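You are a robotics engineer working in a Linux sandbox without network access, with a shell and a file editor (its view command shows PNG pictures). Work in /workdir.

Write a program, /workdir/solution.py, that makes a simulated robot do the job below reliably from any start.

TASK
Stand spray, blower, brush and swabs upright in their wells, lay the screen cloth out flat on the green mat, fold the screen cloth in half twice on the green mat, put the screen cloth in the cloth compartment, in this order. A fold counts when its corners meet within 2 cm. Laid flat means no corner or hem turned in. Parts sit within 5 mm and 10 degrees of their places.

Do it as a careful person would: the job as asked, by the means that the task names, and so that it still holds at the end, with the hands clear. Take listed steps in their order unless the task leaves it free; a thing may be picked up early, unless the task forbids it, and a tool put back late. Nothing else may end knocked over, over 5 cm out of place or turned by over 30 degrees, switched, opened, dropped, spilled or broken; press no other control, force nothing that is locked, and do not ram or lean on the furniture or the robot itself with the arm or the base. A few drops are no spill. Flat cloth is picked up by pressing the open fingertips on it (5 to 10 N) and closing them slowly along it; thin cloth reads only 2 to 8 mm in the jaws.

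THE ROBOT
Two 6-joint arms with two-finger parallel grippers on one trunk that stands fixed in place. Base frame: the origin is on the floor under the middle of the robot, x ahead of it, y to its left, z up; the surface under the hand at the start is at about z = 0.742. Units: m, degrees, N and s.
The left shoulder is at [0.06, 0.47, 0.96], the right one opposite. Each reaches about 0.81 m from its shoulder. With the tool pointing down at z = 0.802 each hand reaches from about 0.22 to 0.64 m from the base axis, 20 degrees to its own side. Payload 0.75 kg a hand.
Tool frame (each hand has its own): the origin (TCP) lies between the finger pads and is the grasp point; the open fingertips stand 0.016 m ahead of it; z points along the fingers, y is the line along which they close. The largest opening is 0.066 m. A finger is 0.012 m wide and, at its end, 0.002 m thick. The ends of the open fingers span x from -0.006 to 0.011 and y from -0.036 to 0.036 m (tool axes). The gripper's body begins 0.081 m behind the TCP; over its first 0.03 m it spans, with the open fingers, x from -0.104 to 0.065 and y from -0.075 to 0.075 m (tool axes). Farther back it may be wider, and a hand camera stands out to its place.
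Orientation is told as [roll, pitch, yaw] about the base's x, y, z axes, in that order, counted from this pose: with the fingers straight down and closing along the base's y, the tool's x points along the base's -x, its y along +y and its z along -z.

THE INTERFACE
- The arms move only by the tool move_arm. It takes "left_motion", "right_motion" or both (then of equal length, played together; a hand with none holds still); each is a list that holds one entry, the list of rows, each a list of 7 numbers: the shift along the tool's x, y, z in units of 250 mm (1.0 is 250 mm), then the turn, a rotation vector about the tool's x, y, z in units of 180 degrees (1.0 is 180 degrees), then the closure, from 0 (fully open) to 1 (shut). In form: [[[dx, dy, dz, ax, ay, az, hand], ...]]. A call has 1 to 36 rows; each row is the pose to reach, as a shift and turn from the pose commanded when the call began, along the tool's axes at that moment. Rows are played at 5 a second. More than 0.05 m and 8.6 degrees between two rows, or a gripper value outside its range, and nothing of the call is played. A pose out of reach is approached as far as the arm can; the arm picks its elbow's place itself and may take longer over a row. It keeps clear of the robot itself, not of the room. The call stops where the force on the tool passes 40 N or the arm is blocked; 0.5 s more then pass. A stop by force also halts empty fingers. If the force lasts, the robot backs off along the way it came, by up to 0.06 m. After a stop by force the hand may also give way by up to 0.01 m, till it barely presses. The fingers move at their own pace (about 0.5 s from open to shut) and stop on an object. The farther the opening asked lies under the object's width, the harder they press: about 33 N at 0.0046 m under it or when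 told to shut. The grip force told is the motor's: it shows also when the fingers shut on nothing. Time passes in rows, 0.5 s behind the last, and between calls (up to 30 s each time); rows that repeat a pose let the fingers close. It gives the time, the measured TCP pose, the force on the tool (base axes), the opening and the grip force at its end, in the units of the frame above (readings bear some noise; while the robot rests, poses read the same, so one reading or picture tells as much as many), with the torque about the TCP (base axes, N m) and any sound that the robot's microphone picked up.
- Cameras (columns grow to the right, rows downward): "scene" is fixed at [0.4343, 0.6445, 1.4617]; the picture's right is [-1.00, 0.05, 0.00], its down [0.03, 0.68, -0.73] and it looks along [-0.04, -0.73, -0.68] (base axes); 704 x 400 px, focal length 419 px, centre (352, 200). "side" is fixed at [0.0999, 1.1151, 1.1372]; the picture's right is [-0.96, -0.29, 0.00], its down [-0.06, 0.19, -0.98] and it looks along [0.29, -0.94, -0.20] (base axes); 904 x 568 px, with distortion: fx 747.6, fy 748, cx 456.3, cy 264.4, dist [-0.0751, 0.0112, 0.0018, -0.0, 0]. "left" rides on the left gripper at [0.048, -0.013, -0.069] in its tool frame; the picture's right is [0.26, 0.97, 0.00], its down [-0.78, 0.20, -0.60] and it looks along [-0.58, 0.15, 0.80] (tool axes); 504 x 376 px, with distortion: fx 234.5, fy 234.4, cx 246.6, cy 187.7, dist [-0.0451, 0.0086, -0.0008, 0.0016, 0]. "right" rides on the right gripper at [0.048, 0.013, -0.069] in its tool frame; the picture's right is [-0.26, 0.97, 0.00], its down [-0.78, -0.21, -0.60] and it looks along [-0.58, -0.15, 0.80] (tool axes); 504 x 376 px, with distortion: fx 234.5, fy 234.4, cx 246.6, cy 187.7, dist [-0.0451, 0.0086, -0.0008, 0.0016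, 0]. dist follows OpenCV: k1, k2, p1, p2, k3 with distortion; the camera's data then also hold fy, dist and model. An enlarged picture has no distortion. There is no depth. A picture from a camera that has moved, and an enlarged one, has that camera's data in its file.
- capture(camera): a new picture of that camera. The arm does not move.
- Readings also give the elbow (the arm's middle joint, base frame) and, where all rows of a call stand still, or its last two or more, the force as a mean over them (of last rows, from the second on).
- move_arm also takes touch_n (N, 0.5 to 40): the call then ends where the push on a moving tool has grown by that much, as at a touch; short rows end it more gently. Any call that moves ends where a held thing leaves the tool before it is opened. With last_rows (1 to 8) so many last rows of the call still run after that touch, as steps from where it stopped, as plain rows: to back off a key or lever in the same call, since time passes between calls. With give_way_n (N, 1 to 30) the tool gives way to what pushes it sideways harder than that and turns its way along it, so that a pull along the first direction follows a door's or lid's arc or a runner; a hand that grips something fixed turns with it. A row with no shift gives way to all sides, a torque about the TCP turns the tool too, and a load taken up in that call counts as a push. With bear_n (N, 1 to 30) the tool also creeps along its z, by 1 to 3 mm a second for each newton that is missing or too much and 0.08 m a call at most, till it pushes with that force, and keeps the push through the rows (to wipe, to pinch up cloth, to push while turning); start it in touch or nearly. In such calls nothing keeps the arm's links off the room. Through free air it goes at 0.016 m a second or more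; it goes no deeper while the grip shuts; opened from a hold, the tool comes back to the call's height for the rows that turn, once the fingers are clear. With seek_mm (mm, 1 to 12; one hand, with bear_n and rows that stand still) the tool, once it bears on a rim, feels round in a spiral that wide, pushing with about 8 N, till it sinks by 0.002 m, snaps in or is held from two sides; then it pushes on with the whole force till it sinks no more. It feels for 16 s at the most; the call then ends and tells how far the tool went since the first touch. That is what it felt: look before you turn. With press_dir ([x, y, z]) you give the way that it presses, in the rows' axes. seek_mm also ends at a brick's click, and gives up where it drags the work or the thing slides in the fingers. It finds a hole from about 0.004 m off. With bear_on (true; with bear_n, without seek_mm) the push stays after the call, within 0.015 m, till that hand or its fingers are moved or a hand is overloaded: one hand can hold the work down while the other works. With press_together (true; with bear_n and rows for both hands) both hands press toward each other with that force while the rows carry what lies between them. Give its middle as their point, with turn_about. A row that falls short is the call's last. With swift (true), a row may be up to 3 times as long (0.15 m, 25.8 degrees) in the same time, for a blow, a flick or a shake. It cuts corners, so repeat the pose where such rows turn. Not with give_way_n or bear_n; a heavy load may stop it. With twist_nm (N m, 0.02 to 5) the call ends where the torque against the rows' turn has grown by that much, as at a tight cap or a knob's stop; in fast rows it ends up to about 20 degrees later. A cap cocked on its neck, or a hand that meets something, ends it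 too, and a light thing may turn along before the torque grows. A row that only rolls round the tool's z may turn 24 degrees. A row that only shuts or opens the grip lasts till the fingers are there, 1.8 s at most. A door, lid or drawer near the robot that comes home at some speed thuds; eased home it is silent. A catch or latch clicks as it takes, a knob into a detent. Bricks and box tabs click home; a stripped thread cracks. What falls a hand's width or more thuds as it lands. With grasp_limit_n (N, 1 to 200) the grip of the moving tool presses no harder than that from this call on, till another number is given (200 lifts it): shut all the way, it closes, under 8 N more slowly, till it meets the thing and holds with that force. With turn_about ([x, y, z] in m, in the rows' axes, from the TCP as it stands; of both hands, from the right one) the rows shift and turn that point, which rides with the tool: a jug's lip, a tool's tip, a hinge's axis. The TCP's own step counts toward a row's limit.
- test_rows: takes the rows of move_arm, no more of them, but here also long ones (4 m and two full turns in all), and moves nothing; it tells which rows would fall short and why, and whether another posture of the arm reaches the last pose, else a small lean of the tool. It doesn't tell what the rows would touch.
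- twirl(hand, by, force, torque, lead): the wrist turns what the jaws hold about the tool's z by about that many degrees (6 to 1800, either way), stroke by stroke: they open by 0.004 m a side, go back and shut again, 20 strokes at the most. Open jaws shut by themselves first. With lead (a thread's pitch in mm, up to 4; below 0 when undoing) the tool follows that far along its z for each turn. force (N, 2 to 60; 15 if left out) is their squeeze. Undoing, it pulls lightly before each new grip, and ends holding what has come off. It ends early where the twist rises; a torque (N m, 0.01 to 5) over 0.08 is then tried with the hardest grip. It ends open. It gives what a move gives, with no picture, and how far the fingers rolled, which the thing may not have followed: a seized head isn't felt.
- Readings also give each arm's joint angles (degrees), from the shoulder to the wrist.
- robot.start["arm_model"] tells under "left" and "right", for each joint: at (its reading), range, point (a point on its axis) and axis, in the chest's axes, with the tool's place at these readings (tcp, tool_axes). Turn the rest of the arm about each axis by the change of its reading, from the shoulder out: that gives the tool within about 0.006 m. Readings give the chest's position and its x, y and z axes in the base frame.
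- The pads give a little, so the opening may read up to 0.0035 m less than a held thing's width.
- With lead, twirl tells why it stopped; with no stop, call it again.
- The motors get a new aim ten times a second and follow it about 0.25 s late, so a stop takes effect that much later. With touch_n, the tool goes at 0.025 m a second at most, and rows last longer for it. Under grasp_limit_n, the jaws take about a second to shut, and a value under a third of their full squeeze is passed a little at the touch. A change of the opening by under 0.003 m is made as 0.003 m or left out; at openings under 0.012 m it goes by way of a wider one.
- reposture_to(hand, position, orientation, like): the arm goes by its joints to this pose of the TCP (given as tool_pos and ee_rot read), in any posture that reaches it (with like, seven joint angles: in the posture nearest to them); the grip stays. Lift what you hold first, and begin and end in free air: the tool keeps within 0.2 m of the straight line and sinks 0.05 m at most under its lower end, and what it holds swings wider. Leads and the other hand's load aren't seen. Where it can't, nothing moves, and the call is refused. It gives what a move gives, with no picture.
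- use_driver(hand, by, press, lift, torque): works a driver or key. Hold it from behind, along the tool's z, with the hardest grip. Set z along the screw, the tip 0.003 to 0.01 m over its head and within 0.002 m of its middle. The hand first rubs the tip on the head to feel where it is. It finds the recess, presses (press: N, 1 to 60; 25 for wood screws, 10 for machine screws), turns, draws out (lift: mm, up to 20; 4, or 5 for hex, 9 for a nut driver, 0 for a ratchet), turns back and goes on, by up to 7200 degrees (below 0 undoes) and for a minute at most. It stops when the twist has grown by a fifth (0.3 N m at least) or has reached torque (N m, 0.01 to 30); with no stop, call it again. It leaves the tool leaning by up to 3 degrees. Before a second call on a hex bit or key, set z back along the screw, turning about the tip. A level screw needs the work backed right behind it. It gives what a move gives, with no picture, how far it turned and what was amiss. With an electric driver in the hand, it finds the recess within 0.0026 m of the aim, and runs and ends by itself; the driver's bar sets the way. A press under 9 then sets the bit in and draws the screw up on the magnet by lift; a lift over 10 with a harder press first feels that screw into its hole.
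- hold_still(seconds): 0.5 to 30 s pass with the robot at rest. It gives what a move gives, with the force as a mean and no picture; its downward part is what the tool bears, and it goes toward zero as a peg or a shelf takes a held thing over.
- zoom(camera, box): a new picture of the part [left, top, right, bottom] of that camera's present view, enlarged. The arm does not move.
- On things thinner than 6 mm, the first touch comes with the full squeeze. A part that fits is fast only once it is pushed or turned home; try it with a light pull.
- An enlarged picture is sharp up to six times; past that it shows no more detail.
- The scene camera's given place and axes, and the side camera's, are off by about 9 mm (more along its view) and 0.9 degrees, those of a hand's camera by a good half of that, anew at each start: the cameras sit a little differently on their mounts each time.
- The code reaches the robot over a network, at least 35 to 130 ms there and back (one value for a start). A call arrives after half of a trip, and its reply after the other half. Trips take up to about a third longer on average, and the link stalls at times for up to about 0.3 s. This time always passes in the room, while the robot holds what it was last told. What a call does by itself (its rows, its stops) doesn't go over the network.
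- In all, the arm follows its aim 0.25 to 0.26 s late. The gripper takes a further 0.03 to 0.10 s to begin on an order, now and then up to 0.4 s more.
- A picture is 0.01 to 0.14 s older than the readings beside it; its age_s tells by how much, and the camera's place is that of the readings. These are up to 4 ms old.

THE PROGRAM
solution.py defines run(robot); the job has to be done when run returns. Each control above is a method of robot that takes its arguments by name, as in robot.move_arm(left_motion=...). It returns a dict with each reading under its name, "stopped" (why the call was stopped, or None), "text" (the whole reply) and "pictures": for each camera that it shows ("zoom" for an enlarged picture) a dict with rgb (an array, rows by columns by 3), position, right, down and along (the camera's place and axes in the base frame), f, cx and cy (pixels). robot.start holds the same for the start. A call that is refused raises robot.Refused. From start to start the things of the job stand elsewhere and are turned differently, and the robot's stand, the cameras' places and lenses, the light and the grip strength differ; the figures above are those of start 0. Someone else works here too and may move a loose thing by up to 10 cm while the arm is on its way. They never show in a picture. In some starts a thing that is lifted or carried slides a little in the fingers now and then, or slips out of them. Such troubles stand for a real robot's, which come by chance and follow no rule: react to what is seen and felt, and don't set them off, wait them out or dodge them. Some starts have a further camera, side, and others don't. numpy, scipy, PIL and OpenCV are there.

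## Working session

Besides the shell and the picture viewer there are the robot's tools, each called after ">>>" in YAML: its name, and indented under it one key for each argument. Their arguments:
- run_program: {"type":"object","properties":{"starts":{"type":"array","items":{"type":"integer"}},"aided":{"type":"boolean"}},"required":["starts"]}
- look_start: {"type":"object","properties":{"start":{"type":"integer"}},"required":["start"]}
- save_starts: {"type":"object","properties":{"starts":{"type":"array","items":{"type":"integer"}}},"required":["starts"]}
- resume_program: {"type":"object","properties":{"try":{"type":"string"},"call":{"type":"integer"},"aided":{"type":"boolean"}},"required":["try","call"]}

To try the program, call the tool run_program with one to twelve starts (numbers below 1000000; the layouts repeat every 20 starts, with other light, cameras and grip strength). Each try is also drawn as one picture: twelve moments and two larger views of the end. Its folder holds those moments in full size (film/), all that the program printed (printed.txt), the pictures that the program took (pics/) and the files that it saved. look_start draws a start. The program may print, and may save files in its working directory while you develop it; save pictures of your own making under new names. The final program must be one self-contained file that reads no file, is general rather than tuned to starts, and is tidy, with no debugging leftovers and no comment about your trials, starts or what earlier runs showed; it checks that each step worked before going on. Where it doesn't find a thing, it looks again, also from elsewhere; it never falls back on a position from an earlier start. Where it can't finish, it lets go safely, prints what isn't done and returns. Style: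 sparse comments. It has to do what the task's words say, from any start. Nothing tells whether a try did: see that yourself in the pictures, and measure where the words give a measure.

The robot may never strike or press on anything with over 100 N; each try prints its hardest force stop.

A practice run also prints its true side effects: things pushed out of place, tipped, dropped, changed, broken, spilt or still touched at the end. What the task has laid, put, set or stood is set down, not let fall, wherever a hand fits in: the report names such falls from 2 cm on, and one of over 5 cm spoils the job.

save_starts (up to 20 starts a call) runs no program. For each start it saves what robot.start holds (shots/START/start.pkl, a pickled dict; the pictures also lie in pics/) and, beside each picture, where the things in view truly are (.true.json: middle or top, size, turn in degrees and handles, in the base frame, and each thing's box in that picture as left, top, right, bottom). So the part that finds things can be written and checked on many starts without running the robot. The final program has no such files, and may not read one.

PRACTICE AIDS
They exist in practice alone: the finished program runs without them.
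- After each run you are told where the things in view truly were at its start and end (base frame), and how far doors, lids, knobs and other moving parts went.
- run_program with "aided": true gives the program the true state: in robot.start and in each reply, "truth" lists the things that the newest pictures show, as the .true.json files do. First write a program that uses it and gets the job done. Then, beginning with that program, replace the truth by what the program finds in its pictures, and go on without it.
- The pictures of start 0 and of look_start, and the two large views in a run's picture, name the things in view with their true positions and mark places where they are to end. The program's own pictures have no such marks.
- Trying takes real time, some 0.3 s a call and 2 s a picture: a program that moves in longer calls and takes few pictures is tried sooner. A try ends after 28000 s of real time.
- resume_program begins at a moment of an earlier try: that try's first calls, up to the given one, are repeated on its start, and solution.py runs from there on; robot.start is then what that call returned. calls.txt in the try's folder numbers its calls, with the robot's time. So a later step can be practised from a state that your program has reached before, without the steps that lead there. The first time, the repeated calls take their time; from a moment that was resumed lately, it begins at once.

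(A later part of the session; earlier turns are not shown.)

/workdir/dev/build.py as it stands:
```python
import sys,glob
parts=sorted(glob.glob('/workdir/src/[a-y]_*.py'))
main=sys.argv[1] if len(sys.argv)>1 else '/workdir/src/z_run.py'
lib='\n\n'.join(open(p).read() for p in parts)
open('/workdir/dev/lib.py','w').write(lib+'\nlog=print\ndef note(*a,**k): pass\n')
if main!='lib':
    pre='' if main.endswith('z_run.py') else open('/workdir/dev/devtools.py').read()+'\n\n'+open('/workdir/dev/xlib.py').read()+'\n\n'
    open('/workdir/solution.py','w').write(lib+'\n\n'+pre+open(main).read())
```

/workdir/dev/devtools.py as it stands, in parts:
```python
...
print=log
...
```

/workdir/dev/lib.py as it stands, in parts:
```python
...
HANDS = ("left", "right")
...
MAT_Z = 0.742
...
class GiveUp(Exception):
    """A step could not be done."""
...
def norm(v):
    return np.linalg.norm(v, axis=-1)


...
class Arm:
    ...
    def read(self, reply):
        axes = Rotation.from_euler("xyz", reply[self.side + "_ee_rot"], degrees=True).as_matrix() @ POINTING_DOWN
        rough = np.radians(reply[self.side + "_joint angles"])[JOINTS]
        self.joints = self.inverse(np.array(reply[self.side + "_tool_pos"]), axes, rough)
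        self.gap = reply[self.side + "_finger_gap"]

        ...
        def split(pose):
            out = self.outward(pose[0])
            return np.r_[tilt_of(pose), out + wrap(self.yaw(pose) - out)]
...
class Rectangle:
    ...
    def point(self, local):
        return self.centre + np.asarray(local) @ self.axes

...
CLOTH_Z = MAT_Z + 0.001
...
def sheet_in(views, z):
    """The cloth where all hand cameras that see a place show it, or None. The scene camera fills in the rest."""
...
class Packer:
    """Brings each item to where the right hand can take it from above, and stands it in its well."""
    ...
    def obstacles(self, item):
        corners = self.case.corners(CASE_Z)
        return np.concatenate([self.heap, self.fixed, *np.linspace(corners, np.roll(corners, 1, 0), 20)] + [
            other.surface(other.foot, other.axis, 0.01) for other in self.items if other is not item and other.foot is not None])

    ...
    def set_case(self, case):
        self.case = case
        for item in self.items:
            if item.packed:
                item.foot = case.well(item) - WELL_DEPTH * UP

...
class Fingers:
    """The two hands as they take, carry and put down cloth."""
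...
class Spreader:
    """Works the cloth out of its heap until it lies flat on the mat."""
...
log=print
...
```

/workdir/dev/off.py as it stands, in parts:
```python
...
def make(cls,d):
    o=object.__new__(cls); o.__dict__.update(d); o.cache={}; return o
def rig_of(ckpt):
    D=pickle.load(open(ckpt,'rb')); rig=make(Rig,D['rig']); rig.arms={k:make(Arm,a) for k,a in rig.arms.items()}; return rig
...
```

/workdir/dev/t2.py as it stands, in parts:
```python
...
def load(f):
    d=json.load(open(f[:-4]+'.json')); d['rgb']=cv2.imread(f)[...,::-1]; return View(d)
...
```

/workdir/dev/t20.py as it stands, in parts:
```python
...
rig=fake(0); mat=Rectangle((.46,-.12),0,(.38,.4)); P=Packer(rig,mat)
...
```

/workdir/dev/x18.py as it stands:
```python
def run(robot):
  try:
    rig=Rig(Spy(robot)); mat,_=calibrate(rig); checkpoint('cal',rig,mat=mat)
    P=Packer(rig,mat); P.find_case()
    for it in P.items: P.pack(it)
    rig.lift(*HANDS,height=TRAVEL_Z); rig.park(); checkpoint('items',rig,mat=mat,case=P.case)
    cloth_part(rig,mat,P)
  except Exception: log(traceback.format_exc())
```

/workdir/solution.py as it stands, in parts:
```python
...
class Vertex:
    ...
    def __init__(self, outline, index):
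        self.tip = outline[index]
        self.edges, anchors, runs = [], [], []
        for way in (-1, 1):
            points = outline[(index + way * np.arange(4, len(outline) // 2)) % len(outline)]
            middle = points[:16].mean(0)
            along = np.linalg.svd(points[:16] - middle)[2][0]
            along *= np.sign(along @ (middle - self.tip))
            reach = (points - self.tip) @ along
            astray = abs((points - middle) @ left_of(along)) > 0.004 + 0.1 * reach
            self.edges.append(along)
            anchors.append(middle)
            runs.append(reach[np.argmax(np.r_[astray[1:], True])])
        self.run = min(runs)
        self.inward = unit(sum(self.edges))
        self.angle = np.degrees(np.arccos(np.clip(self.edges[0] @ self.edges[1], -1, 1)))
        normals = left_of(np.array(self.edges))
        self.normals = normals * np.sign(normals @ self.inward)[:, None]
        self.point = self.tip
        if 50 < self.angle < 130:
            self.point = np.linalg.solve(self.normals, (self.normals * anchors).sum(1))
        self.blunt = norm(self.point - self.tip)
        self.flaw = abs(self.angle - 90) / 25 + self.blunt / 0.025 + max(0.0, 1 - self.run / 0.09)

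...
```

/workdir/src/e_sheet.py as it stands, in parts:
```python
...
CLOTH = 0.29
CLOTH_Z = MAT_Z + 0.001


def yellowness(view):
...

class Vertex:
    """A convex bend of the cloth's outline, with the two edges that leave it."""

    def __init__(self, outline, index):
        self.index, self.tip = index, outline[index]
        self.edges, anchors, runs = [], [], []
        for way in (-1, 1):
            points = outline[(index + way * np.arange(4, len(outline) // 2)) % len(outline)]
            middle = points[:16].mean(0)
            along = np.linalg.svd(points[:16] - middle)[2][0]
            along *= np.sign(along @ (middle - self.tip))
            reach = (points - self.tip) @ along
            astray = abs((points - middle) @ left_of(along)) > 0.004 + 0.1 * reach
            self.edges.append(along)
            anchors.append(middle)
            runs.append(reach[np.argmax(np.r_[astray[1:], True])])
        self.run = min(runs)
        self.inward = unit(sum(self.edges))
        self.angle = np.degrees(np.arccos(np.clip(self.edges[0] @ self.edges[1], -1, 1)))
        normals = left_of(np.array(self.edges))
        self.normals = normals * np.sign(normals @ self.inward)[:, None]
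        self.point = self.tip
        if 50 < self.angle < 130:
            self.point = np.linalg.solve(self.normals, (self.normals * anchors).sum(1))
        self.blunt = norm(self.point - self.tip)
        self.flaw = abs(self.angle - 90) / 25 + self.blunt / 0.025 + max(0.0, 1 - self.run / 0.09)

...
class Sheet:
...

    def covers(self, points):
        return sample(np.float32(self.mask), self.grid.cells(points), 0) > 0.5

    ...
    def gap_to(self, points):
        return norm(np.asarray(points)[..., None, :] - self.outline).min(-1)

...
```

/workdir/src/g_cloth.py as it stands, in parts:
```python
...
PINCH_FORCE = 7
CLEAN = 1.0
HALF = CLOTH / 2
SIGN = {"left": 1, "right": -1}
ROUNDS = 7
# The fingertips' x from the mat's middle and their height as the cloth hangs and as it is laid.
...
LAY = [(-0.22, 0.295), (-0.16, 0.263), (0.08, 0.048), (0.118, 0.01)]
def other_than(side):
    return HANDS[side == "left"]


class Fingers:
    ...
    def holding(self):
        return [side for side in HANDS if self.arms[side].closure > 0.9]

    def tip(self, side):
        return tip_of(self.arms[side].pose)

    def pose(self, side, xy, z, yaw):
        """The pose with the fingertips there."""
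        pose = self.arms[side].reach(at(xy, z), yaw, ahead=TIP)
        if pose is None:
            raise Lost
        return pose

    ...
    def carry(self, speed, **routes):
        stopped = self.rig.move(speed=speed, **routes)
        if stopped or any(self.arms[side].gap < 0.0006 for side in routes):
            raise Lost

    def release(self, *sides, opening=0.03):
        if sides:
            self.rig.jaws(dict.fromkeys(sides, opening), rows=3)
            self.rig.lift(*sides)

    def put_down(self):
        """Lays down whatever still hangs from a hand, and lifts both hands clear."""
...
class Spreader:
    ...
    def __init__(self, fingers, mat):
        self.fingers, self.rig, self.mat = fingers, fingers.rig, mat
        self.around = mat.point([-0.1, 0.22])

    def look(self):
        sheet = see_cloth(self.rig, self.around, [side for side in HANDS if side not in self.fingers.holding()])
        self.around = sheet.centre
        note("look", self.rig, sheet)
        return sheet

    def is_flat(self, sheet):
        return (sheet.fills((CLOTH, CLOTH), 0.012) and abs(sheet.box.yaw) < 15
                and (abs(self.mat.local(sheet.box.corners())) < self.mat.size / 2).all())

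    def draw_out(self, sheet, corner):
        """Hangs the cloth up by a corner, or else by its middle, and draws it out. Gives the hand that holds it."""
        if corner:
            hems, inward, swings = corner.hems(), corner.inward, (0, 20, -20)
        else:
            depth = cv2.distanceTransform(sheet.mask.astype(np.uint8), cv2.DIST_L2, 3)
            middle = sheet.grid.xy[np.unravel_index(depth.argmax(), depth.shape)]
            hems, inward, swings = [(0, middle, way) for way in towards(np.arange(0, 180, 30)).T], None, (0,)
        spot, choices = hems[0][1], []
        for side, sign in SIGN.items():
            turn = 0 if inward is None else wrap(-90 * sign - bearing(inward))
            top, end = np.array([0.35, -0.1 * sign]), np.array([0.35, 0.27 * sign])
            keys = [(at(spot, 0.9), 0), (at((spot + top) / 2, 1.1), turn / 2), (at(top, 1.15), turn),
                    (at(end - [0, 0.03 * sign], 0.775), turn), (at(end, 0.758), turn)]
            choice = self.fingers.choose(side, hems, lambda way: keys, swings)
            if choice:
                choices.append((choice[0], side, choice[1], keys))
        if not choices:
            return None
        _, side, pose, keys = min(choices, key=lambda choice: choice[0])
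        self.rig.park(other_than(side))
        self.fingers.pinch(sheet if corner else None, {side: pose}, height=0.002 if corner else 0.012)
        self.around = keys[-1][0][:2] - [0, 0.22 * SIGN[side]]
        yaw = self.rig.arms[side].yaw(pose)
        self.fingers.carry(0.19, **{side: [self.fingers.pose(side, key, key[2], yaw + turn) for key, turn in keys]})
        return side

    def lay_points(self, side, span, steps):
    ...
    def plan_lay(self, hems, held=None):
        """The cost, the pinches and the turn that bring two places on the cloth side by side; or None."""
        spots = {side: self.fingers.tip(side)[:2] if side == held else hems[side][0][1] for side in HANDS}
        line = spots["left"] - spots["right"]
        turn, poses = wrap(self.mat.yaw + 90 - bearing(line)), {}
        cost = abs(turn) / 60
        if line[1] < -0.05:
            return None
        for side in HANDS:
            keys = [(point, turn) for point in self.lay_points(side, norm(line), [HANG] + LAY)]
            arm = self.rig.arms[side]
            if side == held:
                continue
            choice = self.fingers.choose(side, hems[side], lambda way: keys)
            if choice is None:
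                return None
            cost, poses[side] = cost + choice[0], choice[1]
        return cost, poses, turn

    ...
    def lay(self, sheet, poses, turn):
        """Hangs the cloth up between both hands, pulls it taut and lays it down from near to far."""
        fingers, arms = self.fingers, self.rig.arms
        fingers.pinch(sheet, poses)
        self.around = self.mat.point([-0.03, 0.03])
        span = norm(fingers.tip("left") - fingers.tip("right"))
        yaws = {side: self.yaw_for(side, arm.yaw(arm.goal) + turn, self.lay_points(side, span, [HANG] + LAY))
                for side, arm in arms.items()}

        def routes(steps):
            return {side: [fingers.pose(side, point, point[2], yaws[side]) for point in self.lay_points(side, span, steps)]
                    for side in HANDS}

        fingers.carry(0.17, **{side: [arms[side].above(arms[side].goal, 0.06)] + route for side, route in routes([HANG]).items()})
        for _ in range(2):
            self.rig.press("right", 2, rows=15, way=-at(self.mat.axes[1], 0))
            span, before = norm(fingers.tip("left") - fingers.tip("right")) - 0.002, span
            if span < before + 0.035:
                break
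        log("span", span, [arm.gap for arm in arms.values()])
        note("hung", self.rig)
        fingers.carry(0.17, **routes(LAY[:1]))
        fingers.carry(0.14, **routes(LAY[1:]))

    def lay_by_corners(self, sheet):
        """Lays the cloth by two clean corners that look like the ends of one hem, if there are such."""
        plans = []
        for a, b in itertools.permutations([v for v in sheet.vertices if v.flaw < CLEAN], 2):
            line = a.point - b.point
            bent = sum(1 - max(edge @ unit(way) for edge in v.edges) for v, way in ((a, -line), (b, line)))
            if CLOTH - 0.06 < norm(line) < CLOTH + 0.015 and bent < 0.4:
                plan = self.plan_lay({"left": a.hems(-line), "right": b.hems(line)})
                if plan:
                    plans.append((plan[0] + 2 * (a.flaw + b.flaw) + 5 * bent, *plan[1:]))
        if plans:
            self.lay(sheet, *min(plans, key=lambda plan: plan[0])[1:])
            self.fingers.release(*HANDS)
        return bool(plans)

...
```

View /workdir/tmp/m1.png

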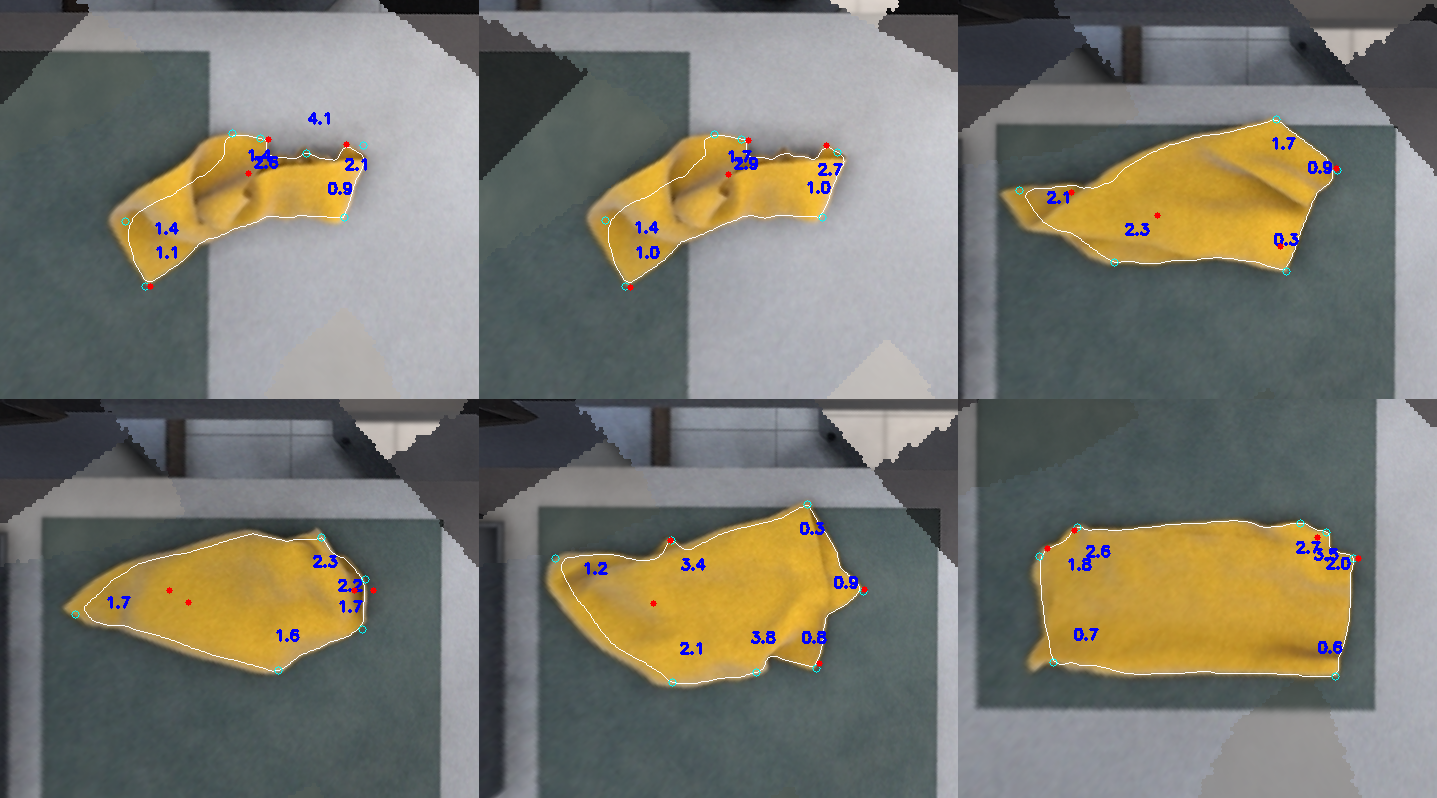

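```bash
cd /workdir; python3 - <<'E'
p='src/g_cloth.py'; s=open(p).read()
s=s.replace("ROUNDS = 7","ROUNDS = 10")
s=s.replace("""        self.around = mat.point([-0.1, 0.22])
""","""        self.around, self.trail = mat.point([-0.1, 0.22]), None
""")
s=s.replace("""        self.fingers.carry(0.19, **{side: [self.fingers.pose(side, key, key[2], yaw + turn) for key, turn in keys]})
""","""        self.fingers.carry(0.19, **{side: [self.fingers.pose(side, key, key[2], yaw + turn) for key, turn in keys]})
        self.trail = np.array([0, -SIGN[side]])
""")
s=s.replace("""        fingers.carry(0.14, **routes(LAY[1:]))
""","""        fingers.carry(0.14, **routes(LAY[1:]))
        self.trail = -self.mat.axes[0]
""")
s=s[:s.index("    def lay_by_corners")]+'''    def lag(self, sheet, point):
        """How far a point lies from the end that hung lowest. That end is a true corner, and not a fold."""
        return np.inf if self.trail is None else (sheet.outline @ self.trail).max() - point @ self.trail

    def lay_by_best(self, sheet, pairs, held=None):
        """Lays the cloth by the best of these pairs of holds, given as (cost, left one, right one)."""
        def plans():
            for cost, left, right in sorted(pairs, key=lambda pair: pair[0])[:60]:
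                line = left.point - right.point
                plan = self.plan_lay({"left": left.hems(-line), "right": right.hems(line)}, held)
                if plan:
                    yield cost + plan[0], *plan[1:], cost, left, right

        plan = min(itertools.islice(plans(), 6), key=lambda plan: plan[0], default=None)
        if plan:
            log("pair", held, round(plan[0], 2), round(plan[3], 2), [(type(h).__name__, h.point, round(h.flaw, 2)) for h in plan[4:]], "turn", round(plan[2]))
            self.lay(sheet, *plan[1:3])
        return bool(plan)

    def lay_by_hem(self, sheet, held=None):
        """Lays the cloth by two holds that look like the ends of one hem, if there are such."""
        holds, spread, pairs = sheet.holds(), sheet.area / CLOTH ** 2, []
        ends = {side: [Hold(self.fingers.tip(side)[:2])] if side == held else holds for side in HANDS}
        for left, right in itertools.product(*ends.values()):
            span = norm(left.point - right.point)
            if not 0.21 < span < CLOTH + 0.015:
                continue
            trailing = any(self.lag(sheet, hold.point) < 0.05 and (held or isinstance(hold, Vertex)) for hold in (left, right))
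            if spread > 0.78 or trailing and (held or spread > 0.55):
                sag = sheet.gap_to(np.linspace(left.point, right.point, 12)[2:-2]).max()
                if sag < 0.03:
                    pairs.append((2 * (left.flaw + right.flaw) + sag / 0.012 + abs(CLOTH - 0.01 - span) / 0.04 - trailing, left, right))
        return self.lay_by_best(sheet, pairs, held)

    def widen(self, held):
        """With a corner in hand, lays the cloth by a hem near the opposite corner, then by the next corner."""
        sheet, anchor = self.look(), Hold(self.fingers.tip(held)[:2])
        reach = norm(sheet.outline - anchor.point)
        log("widen", held, reach.max())
        if reach.max() < 1.19 * CLOTH:
            return
        pairs = []
        for hold in sheet.holds(0.02):
            aside = norm(hold.point - sheet.outline[reach.argmax()])
            if abs(aside - 0.085) < 0.035:
                cost = abs(aside - 0.08) / 0.02 + 2 * hold.flaw - norm(hold.point - anchor.point) / 0.03
                pairs.append((cost, *(anchor, hold)[::SIGN[held]]))
        if self.lay_by_best(sheet, pairs, held):
            self.fingers.release(other_than(held))
            self.lay_by_hem(self.look(), held)

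    def spread(self):
        for _ in range(ROUNDS):
            sheet = self.look()
            if self.is_flat(sheet):
                return sheet
            try:
                if not self.lay_by_hem(sheet):
                    if self.trail is None:
                        corners = [(v.flaw - 4 * norm(v.point - sheet.centre), v) for v in sheet.vertices if v.flaw < CLEAN]
                    else:
                        corners = [(v.flaw + self.lag(sheet, v.tip) / 0.025, v) for v in sheet.vertices if self.lag(sheet, v.tip) < 0.06]
                    corners = [v for _, v in sorted(corners, key=lambda corner: corner[0])]
                    log("draw", self.trail, [(v.point, round(v.flaw, 2)) for v in corners])
                    held = next(filter(None, (self.draw_out(sheet, corner) for corner in corners + [None])), None)
                    if held:
                        self.widen(held)
            except Lost:
                log("LOST", traceback.format_exc().split("\\n")[-8:-2])
                self.trail = self.trail if not self.fingers.holding() or all(self.rig.arms[side].goal[0][2] < 0.81 for side in self.fingers.holding()) else None
            self.fingers.put_down()
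        raise GiveUp("the cloth could not be laid flat")
'''
open(p,'w').write(s)

p='src/e_sheet.py'; s=open(p).read()
s=s.replace('''class Vertex:''','''class Hold:
    """A place on the cloth's outline, with the way into the cloth."""

    def __init__(self, point, inward=None, flaw=0.0):
        self.point, self.inward, self.flaw = point, inward, flaw

    def hems(self, toward=None):
        return [(0.0, self.point, self.inward)]


class Vertex:''')
s=s.replace("        self.index, self.tip = index, outline[index]\n","        self.tip = outline[index]\n")
s=s.replace('''    def covers(self, points):''','''    def holds(self, clear=0.035):
        """The clean corners, and places on smooth stretches of the outline."""
        tips = np.array([v.tip for v in self.vertices] + [[9, 9]])
        smooth = ((abs(self.bend) < 20) & self.covers(self.outline + 0.032 * self.normals)
                  & (norm(self.outline[:, None] - tips).min(1) > clear))
        return [v for v in self.vertices if v.flaw < CLEAN] + [
            Hold(self.outline[k], self.normals[k], CLEAN + abs(self.bend[k]) / 40) for k in np.flatnonzero(smooth)[::5]]

    def covers(self, points):''')
s=s.replace("CLOTH_Z = MAT_Z + 0.001\n","CLOTH_Z = MAT_Z + 0.001\nCLEAN = 1.0\n")
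open(p,'w').write(s)
p='src/g_cloth.py'; s=open(p).read()
s=s.replace("CLEAN = 1.0\n","")
s=s.replace("""        spots = {side: self.fingers.tip(side)[:2] if side == held else hems[side][0][1] for side in HANDS}
        line = spots["left"] - spots["right"]
""","""        line = hems["left"][0][1] - hems["right"][0][1]
""")
s=s.replace("""            arm = self.rig.arms[side]
            if side == held:
                continue
""","""            if side == held:
                continue
""")
s=s.replace("""                self.trail = self.trail if not self.fingers.holding() or all(self.rig.arms[side].goal[0][2] < 0.81 for side in self.fingers.holding()) else None
""","""                if any(self.fingers.tip(side)[2] > MAT_Z + 0.06 for side in self.fingers.holding()):
                    self.trail = None
""")
open(p,'w').write(s)
E
python3 dev/build.py lib; cat dev/t20.py; sed -n 280,330p src/f_wells.py
```

```text
from off import *
from t4 import fake
rig=fake(0); mat=Rectangle((.46,-.12),0,(.38,.4)); P=Packer(rig,mat)
for it in P.items: it.packed=True
P.set_case(Case((.42,-.455),0)); F=Fingers(rig,P.obstacles(None)); S=Spreader(F,mat)
for dy in (0,-.05):
  mat.centre[1]=-.12+dy
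  for side in HANDS:
    for span in (.265,.36):
        pts=S.lay_points(side,span,[HANG]+LAY)
        print(side,span,[y for y in range(-180,180,15) if all(rig.arms[side].reach(p,y,ahead=TIP) for p in pts)],[round(lean_of(rig.arms[side].reach(p,None,ahead=TIP))) for p in pts])
for side,sign in SIGN.items(): print(side,[y for y in range(-180,180,15) if rig.arms[side].reach(np.array([.35,-.1*sign,1.15]),y,ahead=TIP)],lean_of(rig.arms[side].reach(np.array([.35,-.1*sign,1.15]),None,ahead=TIP)))
t=time.time(); print(F.choose('left',[(0,np.array([.29,.03]),np.array([1.,0]))]),time.time()-t)
                self.find_case()
                self.cross_case(item)
        raise Lost

    def cross_case(self, item):
        over = at(self.case.point([0.0, item.well[1] + 0.012]), self.case.z + 0.018)
        self.carry(item, "right", [self.standing(at(item.foot, max(item.foot[2], over[2])), self.rig.arms["right"].goal[1]),
                                   self.standing(over, facing(90 + self.case.yaw))])

    def push_in(self, item, well, **options):
        """Presses the item down and gives how deep it then is in the well."""
        self.rig.press("right", 4, rows=8, **options)
        self.check_grip(item, "right")
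        note("in", self.rig, item=item, well=well)
        return well[2] - item.foot[2]

    def insert(self, item):
        rig, arm = self.rig, self.rig.arms["right"]
        self.carry(item, "right", raised(arm.goal, 0.02), 0.08)
        self.see_in_hand(item, "right")
        self.cross_case(item)
        for attempt, aside in enumerate(TRIES):
            well, axes = self.aim(item) + at(aside, 0), facing(90 + self.case.yaw)
            self.carry(item, "right", self.standing(well + 0.017 * UP, axes), 0.08)
            rig.home_in("right", [self.standing(well + height * UP, axes) for height in (0.013, 0.01, 0.007, 0.004, -0.005)])
            depth = self.push_in(item, well)
            if depth < 0.004 and attempt % 3 == 2:
                depth = self.push_in(item, well, seek_mm=4)
            if 0.004 < depth < WELL_DEPTH - 0.005:
                depth = self.push_in(item, well)
            if depth > 0.008:
                return self.let_go(item, "right", 0.012)
            self.carry(item, "right", raised(arm.goal, depth + 0.016), 0.06)
        self.cross_case(item)
        rig.press("right", 3, rows=12)
        raise Lost

    def seated(self, item):
        """Whether the item is seen to stand in its well."""
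        home = self.case.well(item) - WELL_DEPTH * UP
        view = self.rig.look("right")
        rating, item.foot, item.axis = item.fit(home, UP, [view], np.r_[shifts(np.eye(3), (0.0015, 0.0015, 0.005)),
                                                                      turns(np.eye(3)[:2], (2, 2))], 0.06)
        note("seated", self.rig, item=item, place=(item.foot, item.axis), view=view, rating=rating, well=home)
        if rating < LIKELY - 0.1:
            raise Lost
        return self.in_well(item)

    def in_well(self, item):
        return abs(item.foot + WELL_DEPTH * UP - self.case.well(item)).max() < 0.008 and item.axis[2] > np.cos(np.radians(8))
```

```bash
cd /workdir/dev; cat > t24.py <<'E'
from off import *
D=pickle.load(open(sys.argv[1],'rb')); rig=rig_of(sys.argv[1]); mat=make(Rectangle,D['things']['mat'][1]); case=make(Case,D['things']['case'][1])
P=Packer(rig,mat)
for it in P.items: it.packed=True
P.set_case(case); F=Fingers(rig,P.obstacles(None)); S=Spreader(F,mat)
S.lay=lambda *a:None
for f in sys.argv[2:]:
    vs,t=pickle.load(open(f,'rb')); sheet=sheet_in([make(View,d) for d in vs],CLOTH_Z)
    for tr in (None,np.array([-1.,0])):
        S.trail=tr; t0=time.time(); print(f[-22:],tr,round(sheet.area/CLOTH**2,2),S.lay_by_hem(sheet),round(time.time()-t0,1))
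E
ls ../runs/011_start1/*.pkl | head; python3 t24.py ../runs/035_start22/items.ckpt ../runs/038_start22/n{08,12}_look.pkl ../runs/018_start17/*look.pkl 2>&1 | tail -20
```

```text
../runs/011_start1/n01_look.pkl
../runs/011_start1/n02_kite.pkl
../runs/011_start1/n05_look.pkl
../runs/011_start1/n08_look.pkl
../runs/011_start1/n11_look.pkl
8_start22/n08_look.pkl None 0.39 False 0.0
8_start22/n08_look.pkl [-1.  0.] 0.39 False 0.0
8_start22/n12_look.pkl None 0.51 False 0.0
8_start22/n12_look.pkl [-1.  0.] 0.51 False 0.0
8_start17/n01_look.pkl None 0.71 False 0.0
pair None 6.61 5.17 [('Vertex', array([0.3311, 0.0464]), np.float64(0.34)), ('Hold', array([ 0.3018, -0.163 ]), np.float64(1.18))] turn 11
8_start17/n01_look.pkl [-1.  0.] 0.71 True 1.1
pair None 2.72 1.65 [('Vertex', array([0.2964, 0.0356]), np.float64(0.26)), ('Vertex', array([ 0.3068, -0.256 ]), np.float64(0.23))] turn 0
8_start17/n04_look.pkl None 0.98 True 1.7
pair None 1.72 0.65 [('Vertex', array([0.2964, 0.0356]), np.float64(0.26)), ('Vertex', array([ 0.3068, -0.256 ]), np.float64(0.23))] turn 0
8_start17/n04_look.pkl [-1.  0.] 0.98 True 1.7
pair None 3.9 2.91 [('Vertex', array([0.3  , 0.025]), np.float64(0.3)), ('Vertex', array([ 0.3075, -0.2712]), np.float64(0.84))] turn 1
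8_start17/n07_look.pkl None 1.01 True 1.4
pair None 2.9 1.91 [('Vertex', array([0.3  , 0.025]), np.float64(0.3)), ('Vertex', array([ 0.3075, -0.2712]), np.float64(0.84))] turn 1
8_start17/n07_look.pkl [-1.  0.] 1.01 True 1.8
```

```bash
cd /workdir; python3 dev/build.py dev/x18.py; python3 -c "import ast;ast.parse(open('solution.py').read())"
```

```text
(no output)
```

>>> run_program:
  starts: [23,25,27,29,30,31,32,33,34]
  aided: true

```text
start 23: the program ran to its end; ended at 294 s after 143 calls; force stops 0; side effects: none; picture: runs/039_start23/film.png
truly, at the start (base frame, m): spray bottle middle [0.587, 0.405, 0.799], turned 30.0 degrees; air blower middle [0.556, 0.249, 0.802], turned 142.0 degrees; dust brush middle [0.546, 0.136, 0.795], turned -71.0 degrees; swab tube middle [0.594, 0.329, 0.784], turned -126.0 degrees; screen cloth middle [0.371, 0.138, 0.762], its own corners [[0.395, 0.253, 0.744], [0.358, 0.152, 0.741], [0.444, 0.033, 0.743], [0.347, 0.194, 0.773]], 19% lying open; green mat top [0.46, -0.12, 0.742], turned 90.0 degrees; cloth compartment top [0.386, -0.455, 0.744], turned -90.0 degrees; sound lead middle [0.376, 0.575, 0.743]; video plug middle [0.511, 0.671, 0.746], turned -90.0 degrees; sound plug middle [0.513, 0.604, 0.745], turned -90.0 degrees; sound plug middle [0.513, 0.546, 0.745], turned -90.0 degrees; network lead middle [0.376, 0.45, 0.743]
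truly, at the end (base frame, m): spray bottle middle [0.587, 0.405, 0.799], turned 30.0 degrees; air blower middle [0.556, 0.249, 0.802], turned 142.0 degrees; dust brush middle [0.546, 0.136, 0.795], turned -71.0 degrees; swab tube middle [0.594, 0.329, 0.784], turned -126.0 degrees; screen cloth middle [0.371, 0.138, 0.762], its own corners [[0.395, 0.253, 0.744], [0.358, 0.152, 0.741], [0.444, 0.033, 0.743], [0.347, 0.194, 0.773]], 19% lying open; green mat top [0.46, -0.12, 0.742], turned 90.0 degrees; cloth compartment top [0.386, -0.455, 0.744], turned -90.0 degrees; network plug middle [0.512, 0.421, 0.747], turned -90.0 degrees; network plug middle [0.512, 0.479, 0.747], turned -90.0 degrees; sound plug middle [0.513, 0.546, 0.745], turned -90.0 degrees; sound plug middle [0.513, 0.604, 0.745], turned -90.0 degrees; hookup chart middle [0.819, 0.525, 0.873], turned -90.0 degrees; network lead middle [0.376, 0.45, 0.743]; kit case middle [0.42, -0.455, 0.754], turned -90.0 degrees; sound lead middle [0.376, 0.575, 0.743]; video plug middle [0.511, 0.671, 0.746], turned -90.0 degrees

start 25: the program ran to its end; ended at 849 s after 491 calls; force stops 0; side effects: none; picture: runs/039_start25/film.png
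truly, at the start (base frame, m): spray bottle middle [0.608, 0.289, 0.799], turned -21.0 degrees; air blower middle [0.385, 0.338, 0.802], turned -163.0 degrees; dust brush middle [0.471, 0.133, 0.795], turned -77.0 degrees; swab tube middle [0.618, 0.217, 0.784], turned -69.0 degrees; screen cloth middle [0.353, 0.117, 0.76], its own corners [[0.288, 0.214, 0.741], [0.345, 0.133, 0.741], [0.463, 0.035, 0.743], [0.346, 0.149, 0.782]], 20% lying open; green mat top [0.46, -0.12, 0.742], turned 90.0 degrees; cloth compartment top [0.386, -0.455, 0.744], turned -90.0 degrees; sound lead middle [0.376, 0.575, 0.743]; video plug middle [0.511, 0.671, 0.746], turned -90.0 degrees; sound plug middle [0.513, 0.604, 0.745], turned -90.0 degrees; sound plug middle [0.513, 0.546, 0.745], turned -90.0 degrees; network lead middle [0.376, 0.45, 0.743]; network plug middle [0.512, 0.479, 0.747], turned -90.0 degrees; network plug middle [0.512, 0.421, 0.747], turned -90.0 degrees
truly, at the end (base frame, m): spray bottle middle [0.522, -0.378, 0.803], turned -44.0 degrees; air blower middle [0.523, -0.435, 0.806], turned -127.0 degrees; dust brush middle [0.521, -0.488, 0.799], turned -53.0 degrees; swab tube middle [0.523, -0.532, 0.788], turned -101.0 degrees; screen cloth middle [0.358, -0.137, 0.754], its own corners [[0.299, -0.155, 0.746], [0.27, -0.17, 0.753], [0.365, 0.033, 0.749], [0.398, -0.069, 0.747]], 32% lying open; green mat top [0.46, -0.12, 0.742], turned 90.0 degrees; cloth compartment top [0.386, -0.455, 0.744], turned -90.0 degrees; kit case middle [0.42, -0.455, 0.754], turned -90.0 degrees

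start 27: the program ran to its end; ended at 571 s after 335 calls; force stops 0; side effects: care cloth is still touched; picture: runs/039_start27/film.png
truly, at the start (base frame, m): spray bottle middle [0.421, 0.344, 0.799], turned -60.0 degrees; air blower middle [0.539, 0.226, 0.802], turned 24.0 degrees; dust brush middle [0.641, 0.108, 0.795], turned -87.0 degrees; swab tube middle [0.662, 0.193, 0.784], turned 82.0 degrees; screen cloth middle [0.325, 0.168, 0.757], its own corners [[0.279, 0.258, 0.741], [0.33, 0.173, 0.741], [0.408, 0.109, 0.741], [0.229, 0.13, 0.741]], 26% lying open; green mat top [0.46, -0.12, 0.742], turned 90.0 degrees; cloth compartment top [0.386, -0.455, 0.744], turned -90.0 degrees; sound lead middle [0.376, 0.575, 0.743]; video plug middle [0.511, 0.671, 0.746], turned -90.0 degrees; sound plug middle [0.513, 0.604, 0.745], turned -90.0 degrees; sound plug middle [0.513, 0.546, 0.745], turned -90.0 degrees; network lead middle [0.376, 0.45, 0.743]; network plug middle [0.512, 0.479, 0.747], turned -90.0 degrees; kit case middle [0.42, -0.455, 0.754], turned -90.0 degrees
truly, at the end (base frame, m): spray bottle middle [0.522, -0.381, 0.803], turned -99.0 degrees; air blower middle [0.522, -0.436, 0.806], turned -4.0 degrees; dust brush middle [0.52, -0.49, 0.799], turned -111.0 degrees; swab tube middle [0.522, -0.534, 0.788], turned 51.0 degrees; screen cloth middle [0.429, -0.089, 0.745], its own corners [[0.284, 0.061, 0.745], [0.577, 0.057, 0.743], [0.575, -0.241, 0.743], [0.293, -0.221, 0.766]], 98% lying open; green mat top [0.46, -0.12, 0.742], turned 90.0 degrees; cloth compartment top [0.386, -0.455, 0.744], turned -90.0 degrees; kit case middle [0.42, -0.455, 0.754], turned -90.0 degrees; network lead middle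 [0.376, 0.45, 0.743]; network plug middle [0.512, 0.421, 0.747], turned -90.0 degrees

start 29: the program ran to its end; ended at 490 s after 285 calls; force stops 0; side effects: none; picture: runs/039_start29/film.png
truly, at the start (base frame, m): spray bottle middle [0.465, 0.302, 0.799], turned 101.0 degrees; air blower middle [0.516, 0.177, 0.802], turned 6.0 degrees; dust brush middle [0.505, 0.112, 0.795], turned -82.0 degrees; swab tube middle [0.601, 0.192, 0.784], turned 33.0 degrees; screen cloth middle [0.349, 0.184, 0.759], its own corners [[0.36, 0.303, 0.744], [0.319, 0.194, 0.741], [0.433, 0.111, 0.759], [0.303, 0.237, 0.743]], 23% lying open; green mat top [0.46, -0.12, 0.742], turned 90.0 degrees; cloth compartment top [0.386, -0.455, 0.744], turned -90.0 degrees; sound lead middle [0.376, 0.575, 0.743]; video plug middle [0.511, 0.671, 0.746], turned -90.0 degrees; sound plug middle [0.513, 0.604, 0.745], turned -90.0 degrees; sound plug middle [0.513, 0.546, 0.745], turned -90.0 degrees; kit case middle [0.42, -0.455, 0.754], turned -90.0 degrees; network lead middle [0.376, 0.45, 0.743]; network plug middle [0.512, 0.479, 0.747], turned -90.0 degrees
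truly, at the end (base frame, m): spray bottle middle [0.522, -0.38, 0.803], turned 64.0 degrees; air blower middle [0.519, -0.437, 0.806], turned -10.0 degrees; dust brush middle [0.52, -0.49, 0.799], turned -99.0 degrees; swab tube middle [0.522, -0.533, 0.788], turned 4.0 degrees; screen cloth middle [0.349, 0.184, 0.759], its own corners [[0.36, 0.303, 0.744], [0.319, 0.194, 0.741], [0.433, 0.111, 0.759], [0.303, 0.237, 0.743]], 23% lying open; green mat top [0.46, -0.12, 0.742], turned 90.0 degrees; cloth compartment top [0.386, -0.455, 0.744], turned -90.0 degrees; network plug middle [0.512, 0.421, 0.747], turned -90.0 degrees; network lead middle [0.376, 0.45, 0.743]; network plug middle [0.512, 0.479, 0.747], turned -90.0 degrees; kit case middle [0.42, -0.455, 0.754], turned -90.0 degrees; sound plug middle [0.513, 0.546, 0.745], turned -90.0 degrees; sound lead middle [0.376, 0.575, 0.743]; sound plug middle [0.513, 0.604, 0.745], turned -90.0 degrees

start 30: the program ran to its end; ended at 981 s after 550 calls; force stops 0; side effects: none; picture: runs/039_start30/film.png
truly, at the start (base frame, m): spray bottle middle [0.547, 0.281, 0.799], turned 58.0 degrees; air blower middle [0.525, 0.164, 0.802], turned -85.0 degrees; dust brush middle [0.634, 0.127, 0.795], turned -87.0 degrees; swab tube middle [0.465, 0.199, 0.784], turned -129.0 degrees; screen cloth middle [0.342, 0.166, 0.759], its own corners [[0.321, 0.27, 0.741], [0.347, 0.176, 0.741], [0.432, 0.053, 0.743], [0.285, 0.206, 0.771]], 20% lying open; green mat top [0.46, -0.12, 0.742], turned 90.0 degrees; cloth compartment top [0.386, -0.455, 0.744], turned -90.0 degrees; network lead middle [0.376, 0.45, 0.743]; kit case middle [0.42, -0.455, 0.754], turned -90.0 degrees
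truly, at the end (base frame, m): spray bottle middle [0.521, -0.38, 0.803], turned 23.0 degrees; air blower middle [0.522, -0.439, 0.806], turned -114.0 degrees; dust brush middle [0.522, -0.49, 0.799], turned -116.0 degrees; swab tube middle [0.521, -0.533, 0.788], turned -151.0 degrees; screen cloth middle [0.384, -0.101, 0.743], its own corners [[0.522, -0.254, 0.747], [0.525, 0.032, 0.751], [0.242, 0.051, 0.741], [0.235, -0.229, 0.741]], 99% lying open; green mat top [0.46, -0.12, 0.742], turned 90.0 degrees; cloth compartment top [0.386, -0.455, 0.744], turned -90.0 degrees; kit case middle [0.42, -0.455, 0.754], turned -90.0 degrees; network lead middle [0.376, 0.45, 0.743]

start 31: the program ran to its end; ended at 842 s after 480 calls; force stops 0; side effects: none; picture: runs/039_start31/film.png
truly, at the start (base frame, m): spray bottle middle [0.43, 0.215, 0.799], turned -67.0 degrees; air blower middle [0.679, 0.13, 0.802], turned -82.0 degrees; dust brush middle [0.469, 0.129, 0.795], turned -127.0 degrees; swab tube middle [0.676, 0.291, 0.784], turned 151.0 degrees; screen cloth middle [0.357, 0.145, 0.756], its own corners [[0.335, 0.261, 0.741], [0.371, 0.168, 0.741], [0.459, 0.06, 0.743], [0.278, 0.149, 0.741]], 27% lying open; green mat top [0.46, -0.12, 0.742], turned 90.0 degrees; cloth compartment top [0.386, -0.455, 0.744], turned -90.0 degrees; sound lead middle [0.376, 0.575, 0.743]; video plug middle [0.511, 0.671, 0.746], turned -90.0 degrees; sound plug middle [0.513, 0.604, 0.745], turned -90.0 degrees; sound plug middle [0.513, 0.546, 0.745], turned -90.0 degrees; network lead middle [0.376, 0.45, 0.743]; network plug middle [0.512, 0.479, 0.747], turned -90.0 degrees
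truly, at the end (base frame, m): spray bottle middle [0.523, -0.38, 0.803], turned -103.0 degrees; air blower middle [0.521, -0.437, 0.806], turned -111.0 degrees; dust brush middle [0.52, -0.49, 0.799], turned -113.0 degrees; swab tube middle [0.523, -0.534, 0.788], turned 81.0 degrees; screen cloth middle [0.427, -0.086, 0.744], its own corners [[0.3, -0.244, 0.743], [0.547, -0.208, 0.759], [0.515, 0.07, 0.748], [0.279, 0.038, 0.743]], 90% lying open; green mat top [0.46, -0.12, 0.742], turned 90.0 degrees; cloth compartment top [0.386, -0.455, 0.744], turned -90.0 degrees; kit case middle [0.42, -0.455, 0.754], turned -90.0 degrees; network lead middle [0.376, 0.45, 0.743]

start 32: the program ran to its end; ended at 779 s after 465 calls; force stops 0; side effects: none; picture: runs/039_start32/film.png
truly, at the start (base frame, m): spray bottle middle [0.671, 0.18, 0.799], turned -5.0 degrees; air blower middle [0.531, 0.235, 0.802], turned -98.0 degrees; dust brush middle [0.54, 0.17, 0.795], turned -102.0 degrees; swab tube middle [0.41, 0.357, 0.784], turned 119.0 degrees; screen cloth middle [0.33, 0.152, 0.759], its own corners [[0.305, 0.256, 0.741], [0.335, 0.163, 0.741], [0.421, 0.034, 0.743], [0.272, 0.184, 0.772]], 20% lying open; green mat top [0.46, -0.12, 0.742], turned 90.0 degrees; cloth compartment top [0.386, -0.455, 0.744], turned -90.0 degrees; kit case middle [0.42, -0.455, 0.754], turned -90.0 degrees; network lead middle [0.376, 0.45, 0.743]
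truly, at the end (base frame, m): spray bottle middle [0.522, -0.381, 0.803], turned -52.0 degrees; air blower middle [0.521, -0.436, 0.806], turned -113.0 degrees; dust brush middle [0.522, -0.489, 0.799], turned -126.0 degrees; swab tube middle [0.52, -0.532, 0.788], turned 78.0 degrees; screen cloth middle [0.379, -0.078, 0.743], its own corners [[0.506, 0.082, 0.747], [0.538, -0.207, 0.743], [0.245, -0.236, 0.741], [0.222, 0.052, 0.752]], 99% lying open; green mat top [0.46, -0.12, 0.742], turned 90.0 degrees; cloth compartment top [0.386, -0.455, 0.744], turned -90.0 degrees; kit case middle [0.42, -0.455, 0.754], turned -90.0 degrees

start 33: the program ran to its end; ended at 677 s after 392 calls; force stops 0; side effects: care cloth is still touched; picture: runs/039_start33/film.png
truly, at the start (base frame, m): spray bottle middle [0.575, 0.367, 0.799], turned -174.0 degrees; air blower middle [0.569, 0.264, 0.802], turned -134.0 degrees; dust brush middle [0.537, 0.126, 0.795], turned -93.0 degrees; swab tube middle [0.357, 0.33, 0.784], turned -75.0 degrees; screen cloth middle [0.361, 0.106, 0.761], its own corners [[0.341, 0.214, 0.741], [0.358, 0.12, 0.741], [0.45, -0.003, 0.743], [0.335, 0.171, 0.793]], 21% lying open; green mat top [0.46, -0.12, 0.742], turned 90.0 degrees; cloth compartment top [0.386, -0.455, 0.744], turned -90.0 degrees; sound lead middle [0.376, 0.575, 0.743]; video plug middle [0.511, 0.671, 0.746], turned -90.0 degrees; sound plug middle [0.513, 0.604, 0.745], turned -90.0 degrees; sound plug middle [0.513, 0.546, 0.745], turned -90.0 degrees; network lead middle [0.376, 0.45, 0.743]; network plug middle [0.512, 0.479, 0.747], turned -90.0 degrees
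truly, at the end (base frame, m): spray bottle middle [0.523, -0.379, 0.803], turned 165.0 degrees; air blower middle [0.522, -0.436, 0.806], turned -142.0 degrees; dust brush middle [0.522, -0.49, 0.799], turned -89.0 degrees; swab tube middle [0.522, -0.533, 0.788], turned -36.0 degrees; screen cloth middle [0.427, -0.096, 0.744], its own corners [[0.565, 0.06, 0.744], [0.288, 0.031, 0.764], [0.288, -0.249, 0.743], [0.581, -0.234, 0.744]], 99% lying open; green mat top [0.46, -0.12, 0.742], turned 90.0 degrees; cloth compartment top [0.386, -0.455, 0.744], turned -90.0 degrees; kit case middle [0.42, -0.455, 0.754], turned -90.0 degrees; network lead middle [0.376, 0.45, 0.743]

start 34: the program ran to its end; ended at 653 s after 394 calls; force stops 0; side effects: care cloth is still touched; picture: runs/039_start34/film.png
truly, at the start (base frame, m): spray bottle middle [0.664, 0.144, 0.799], turned 74.0 degrees; air blower middle [0.469, 0.325, 0.802], turned -145.0 degrees; dust brush middle [0.489, 0.15, 0.795], turned -56.0 degrees; swab tube middle [0.438, 0.175, 0.784], turned -56.0 degrees; screen cloth middle [0.331, 0.176, 0.759], its own corners [[0.341, 0.301, 0.744], [0.317, 0.18, 0.741], [0.399, 0.112, 0.748], [0.268, 0.196, 0.741]], 23% lying open; green mat top [0.46, -0.12, 0.742], turned 90.0 degrees; cloth compartment top [0.386, -0.455, 0.744], turned -90.0 degrees; network lead middle [0.376, 0.45, 0.743]; kit case middle [0.42, -0.455, 0.754], turned -90.0 degrees
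truly, at the end (base frame, m): spray bottle middle [0.523, -0.378, 0.803], turned 46.0 degrees; air blower middle [0.522, -0.437, 0.806], turned -179.0 degrees; dust brush middle [0.522, -0.49, 0.799], turned -80.0 degrees; swab tube middle [0.52, -0.532, 0.788], turned -74.0 degrees; screen cloth middle [0.439, -0.092, 0.744], its own corners [[0.583, 0.059, 0.743], [0.584, -0.235, 0.754], [0.294, -0.241, 0.743], [0.3, 0.047, 0.769]], 99% lying open; green mat top [0.46, -0.12, 0.742], turned 90.0 degrees; cloth compartment top [0.386, -0.455, 0.744], turned -90.0 degrees; kit case middle [0.42, -0.455, 0.754], turned -90.0 degrees; network lead middle [0.376, 0.45, 0.743]
```

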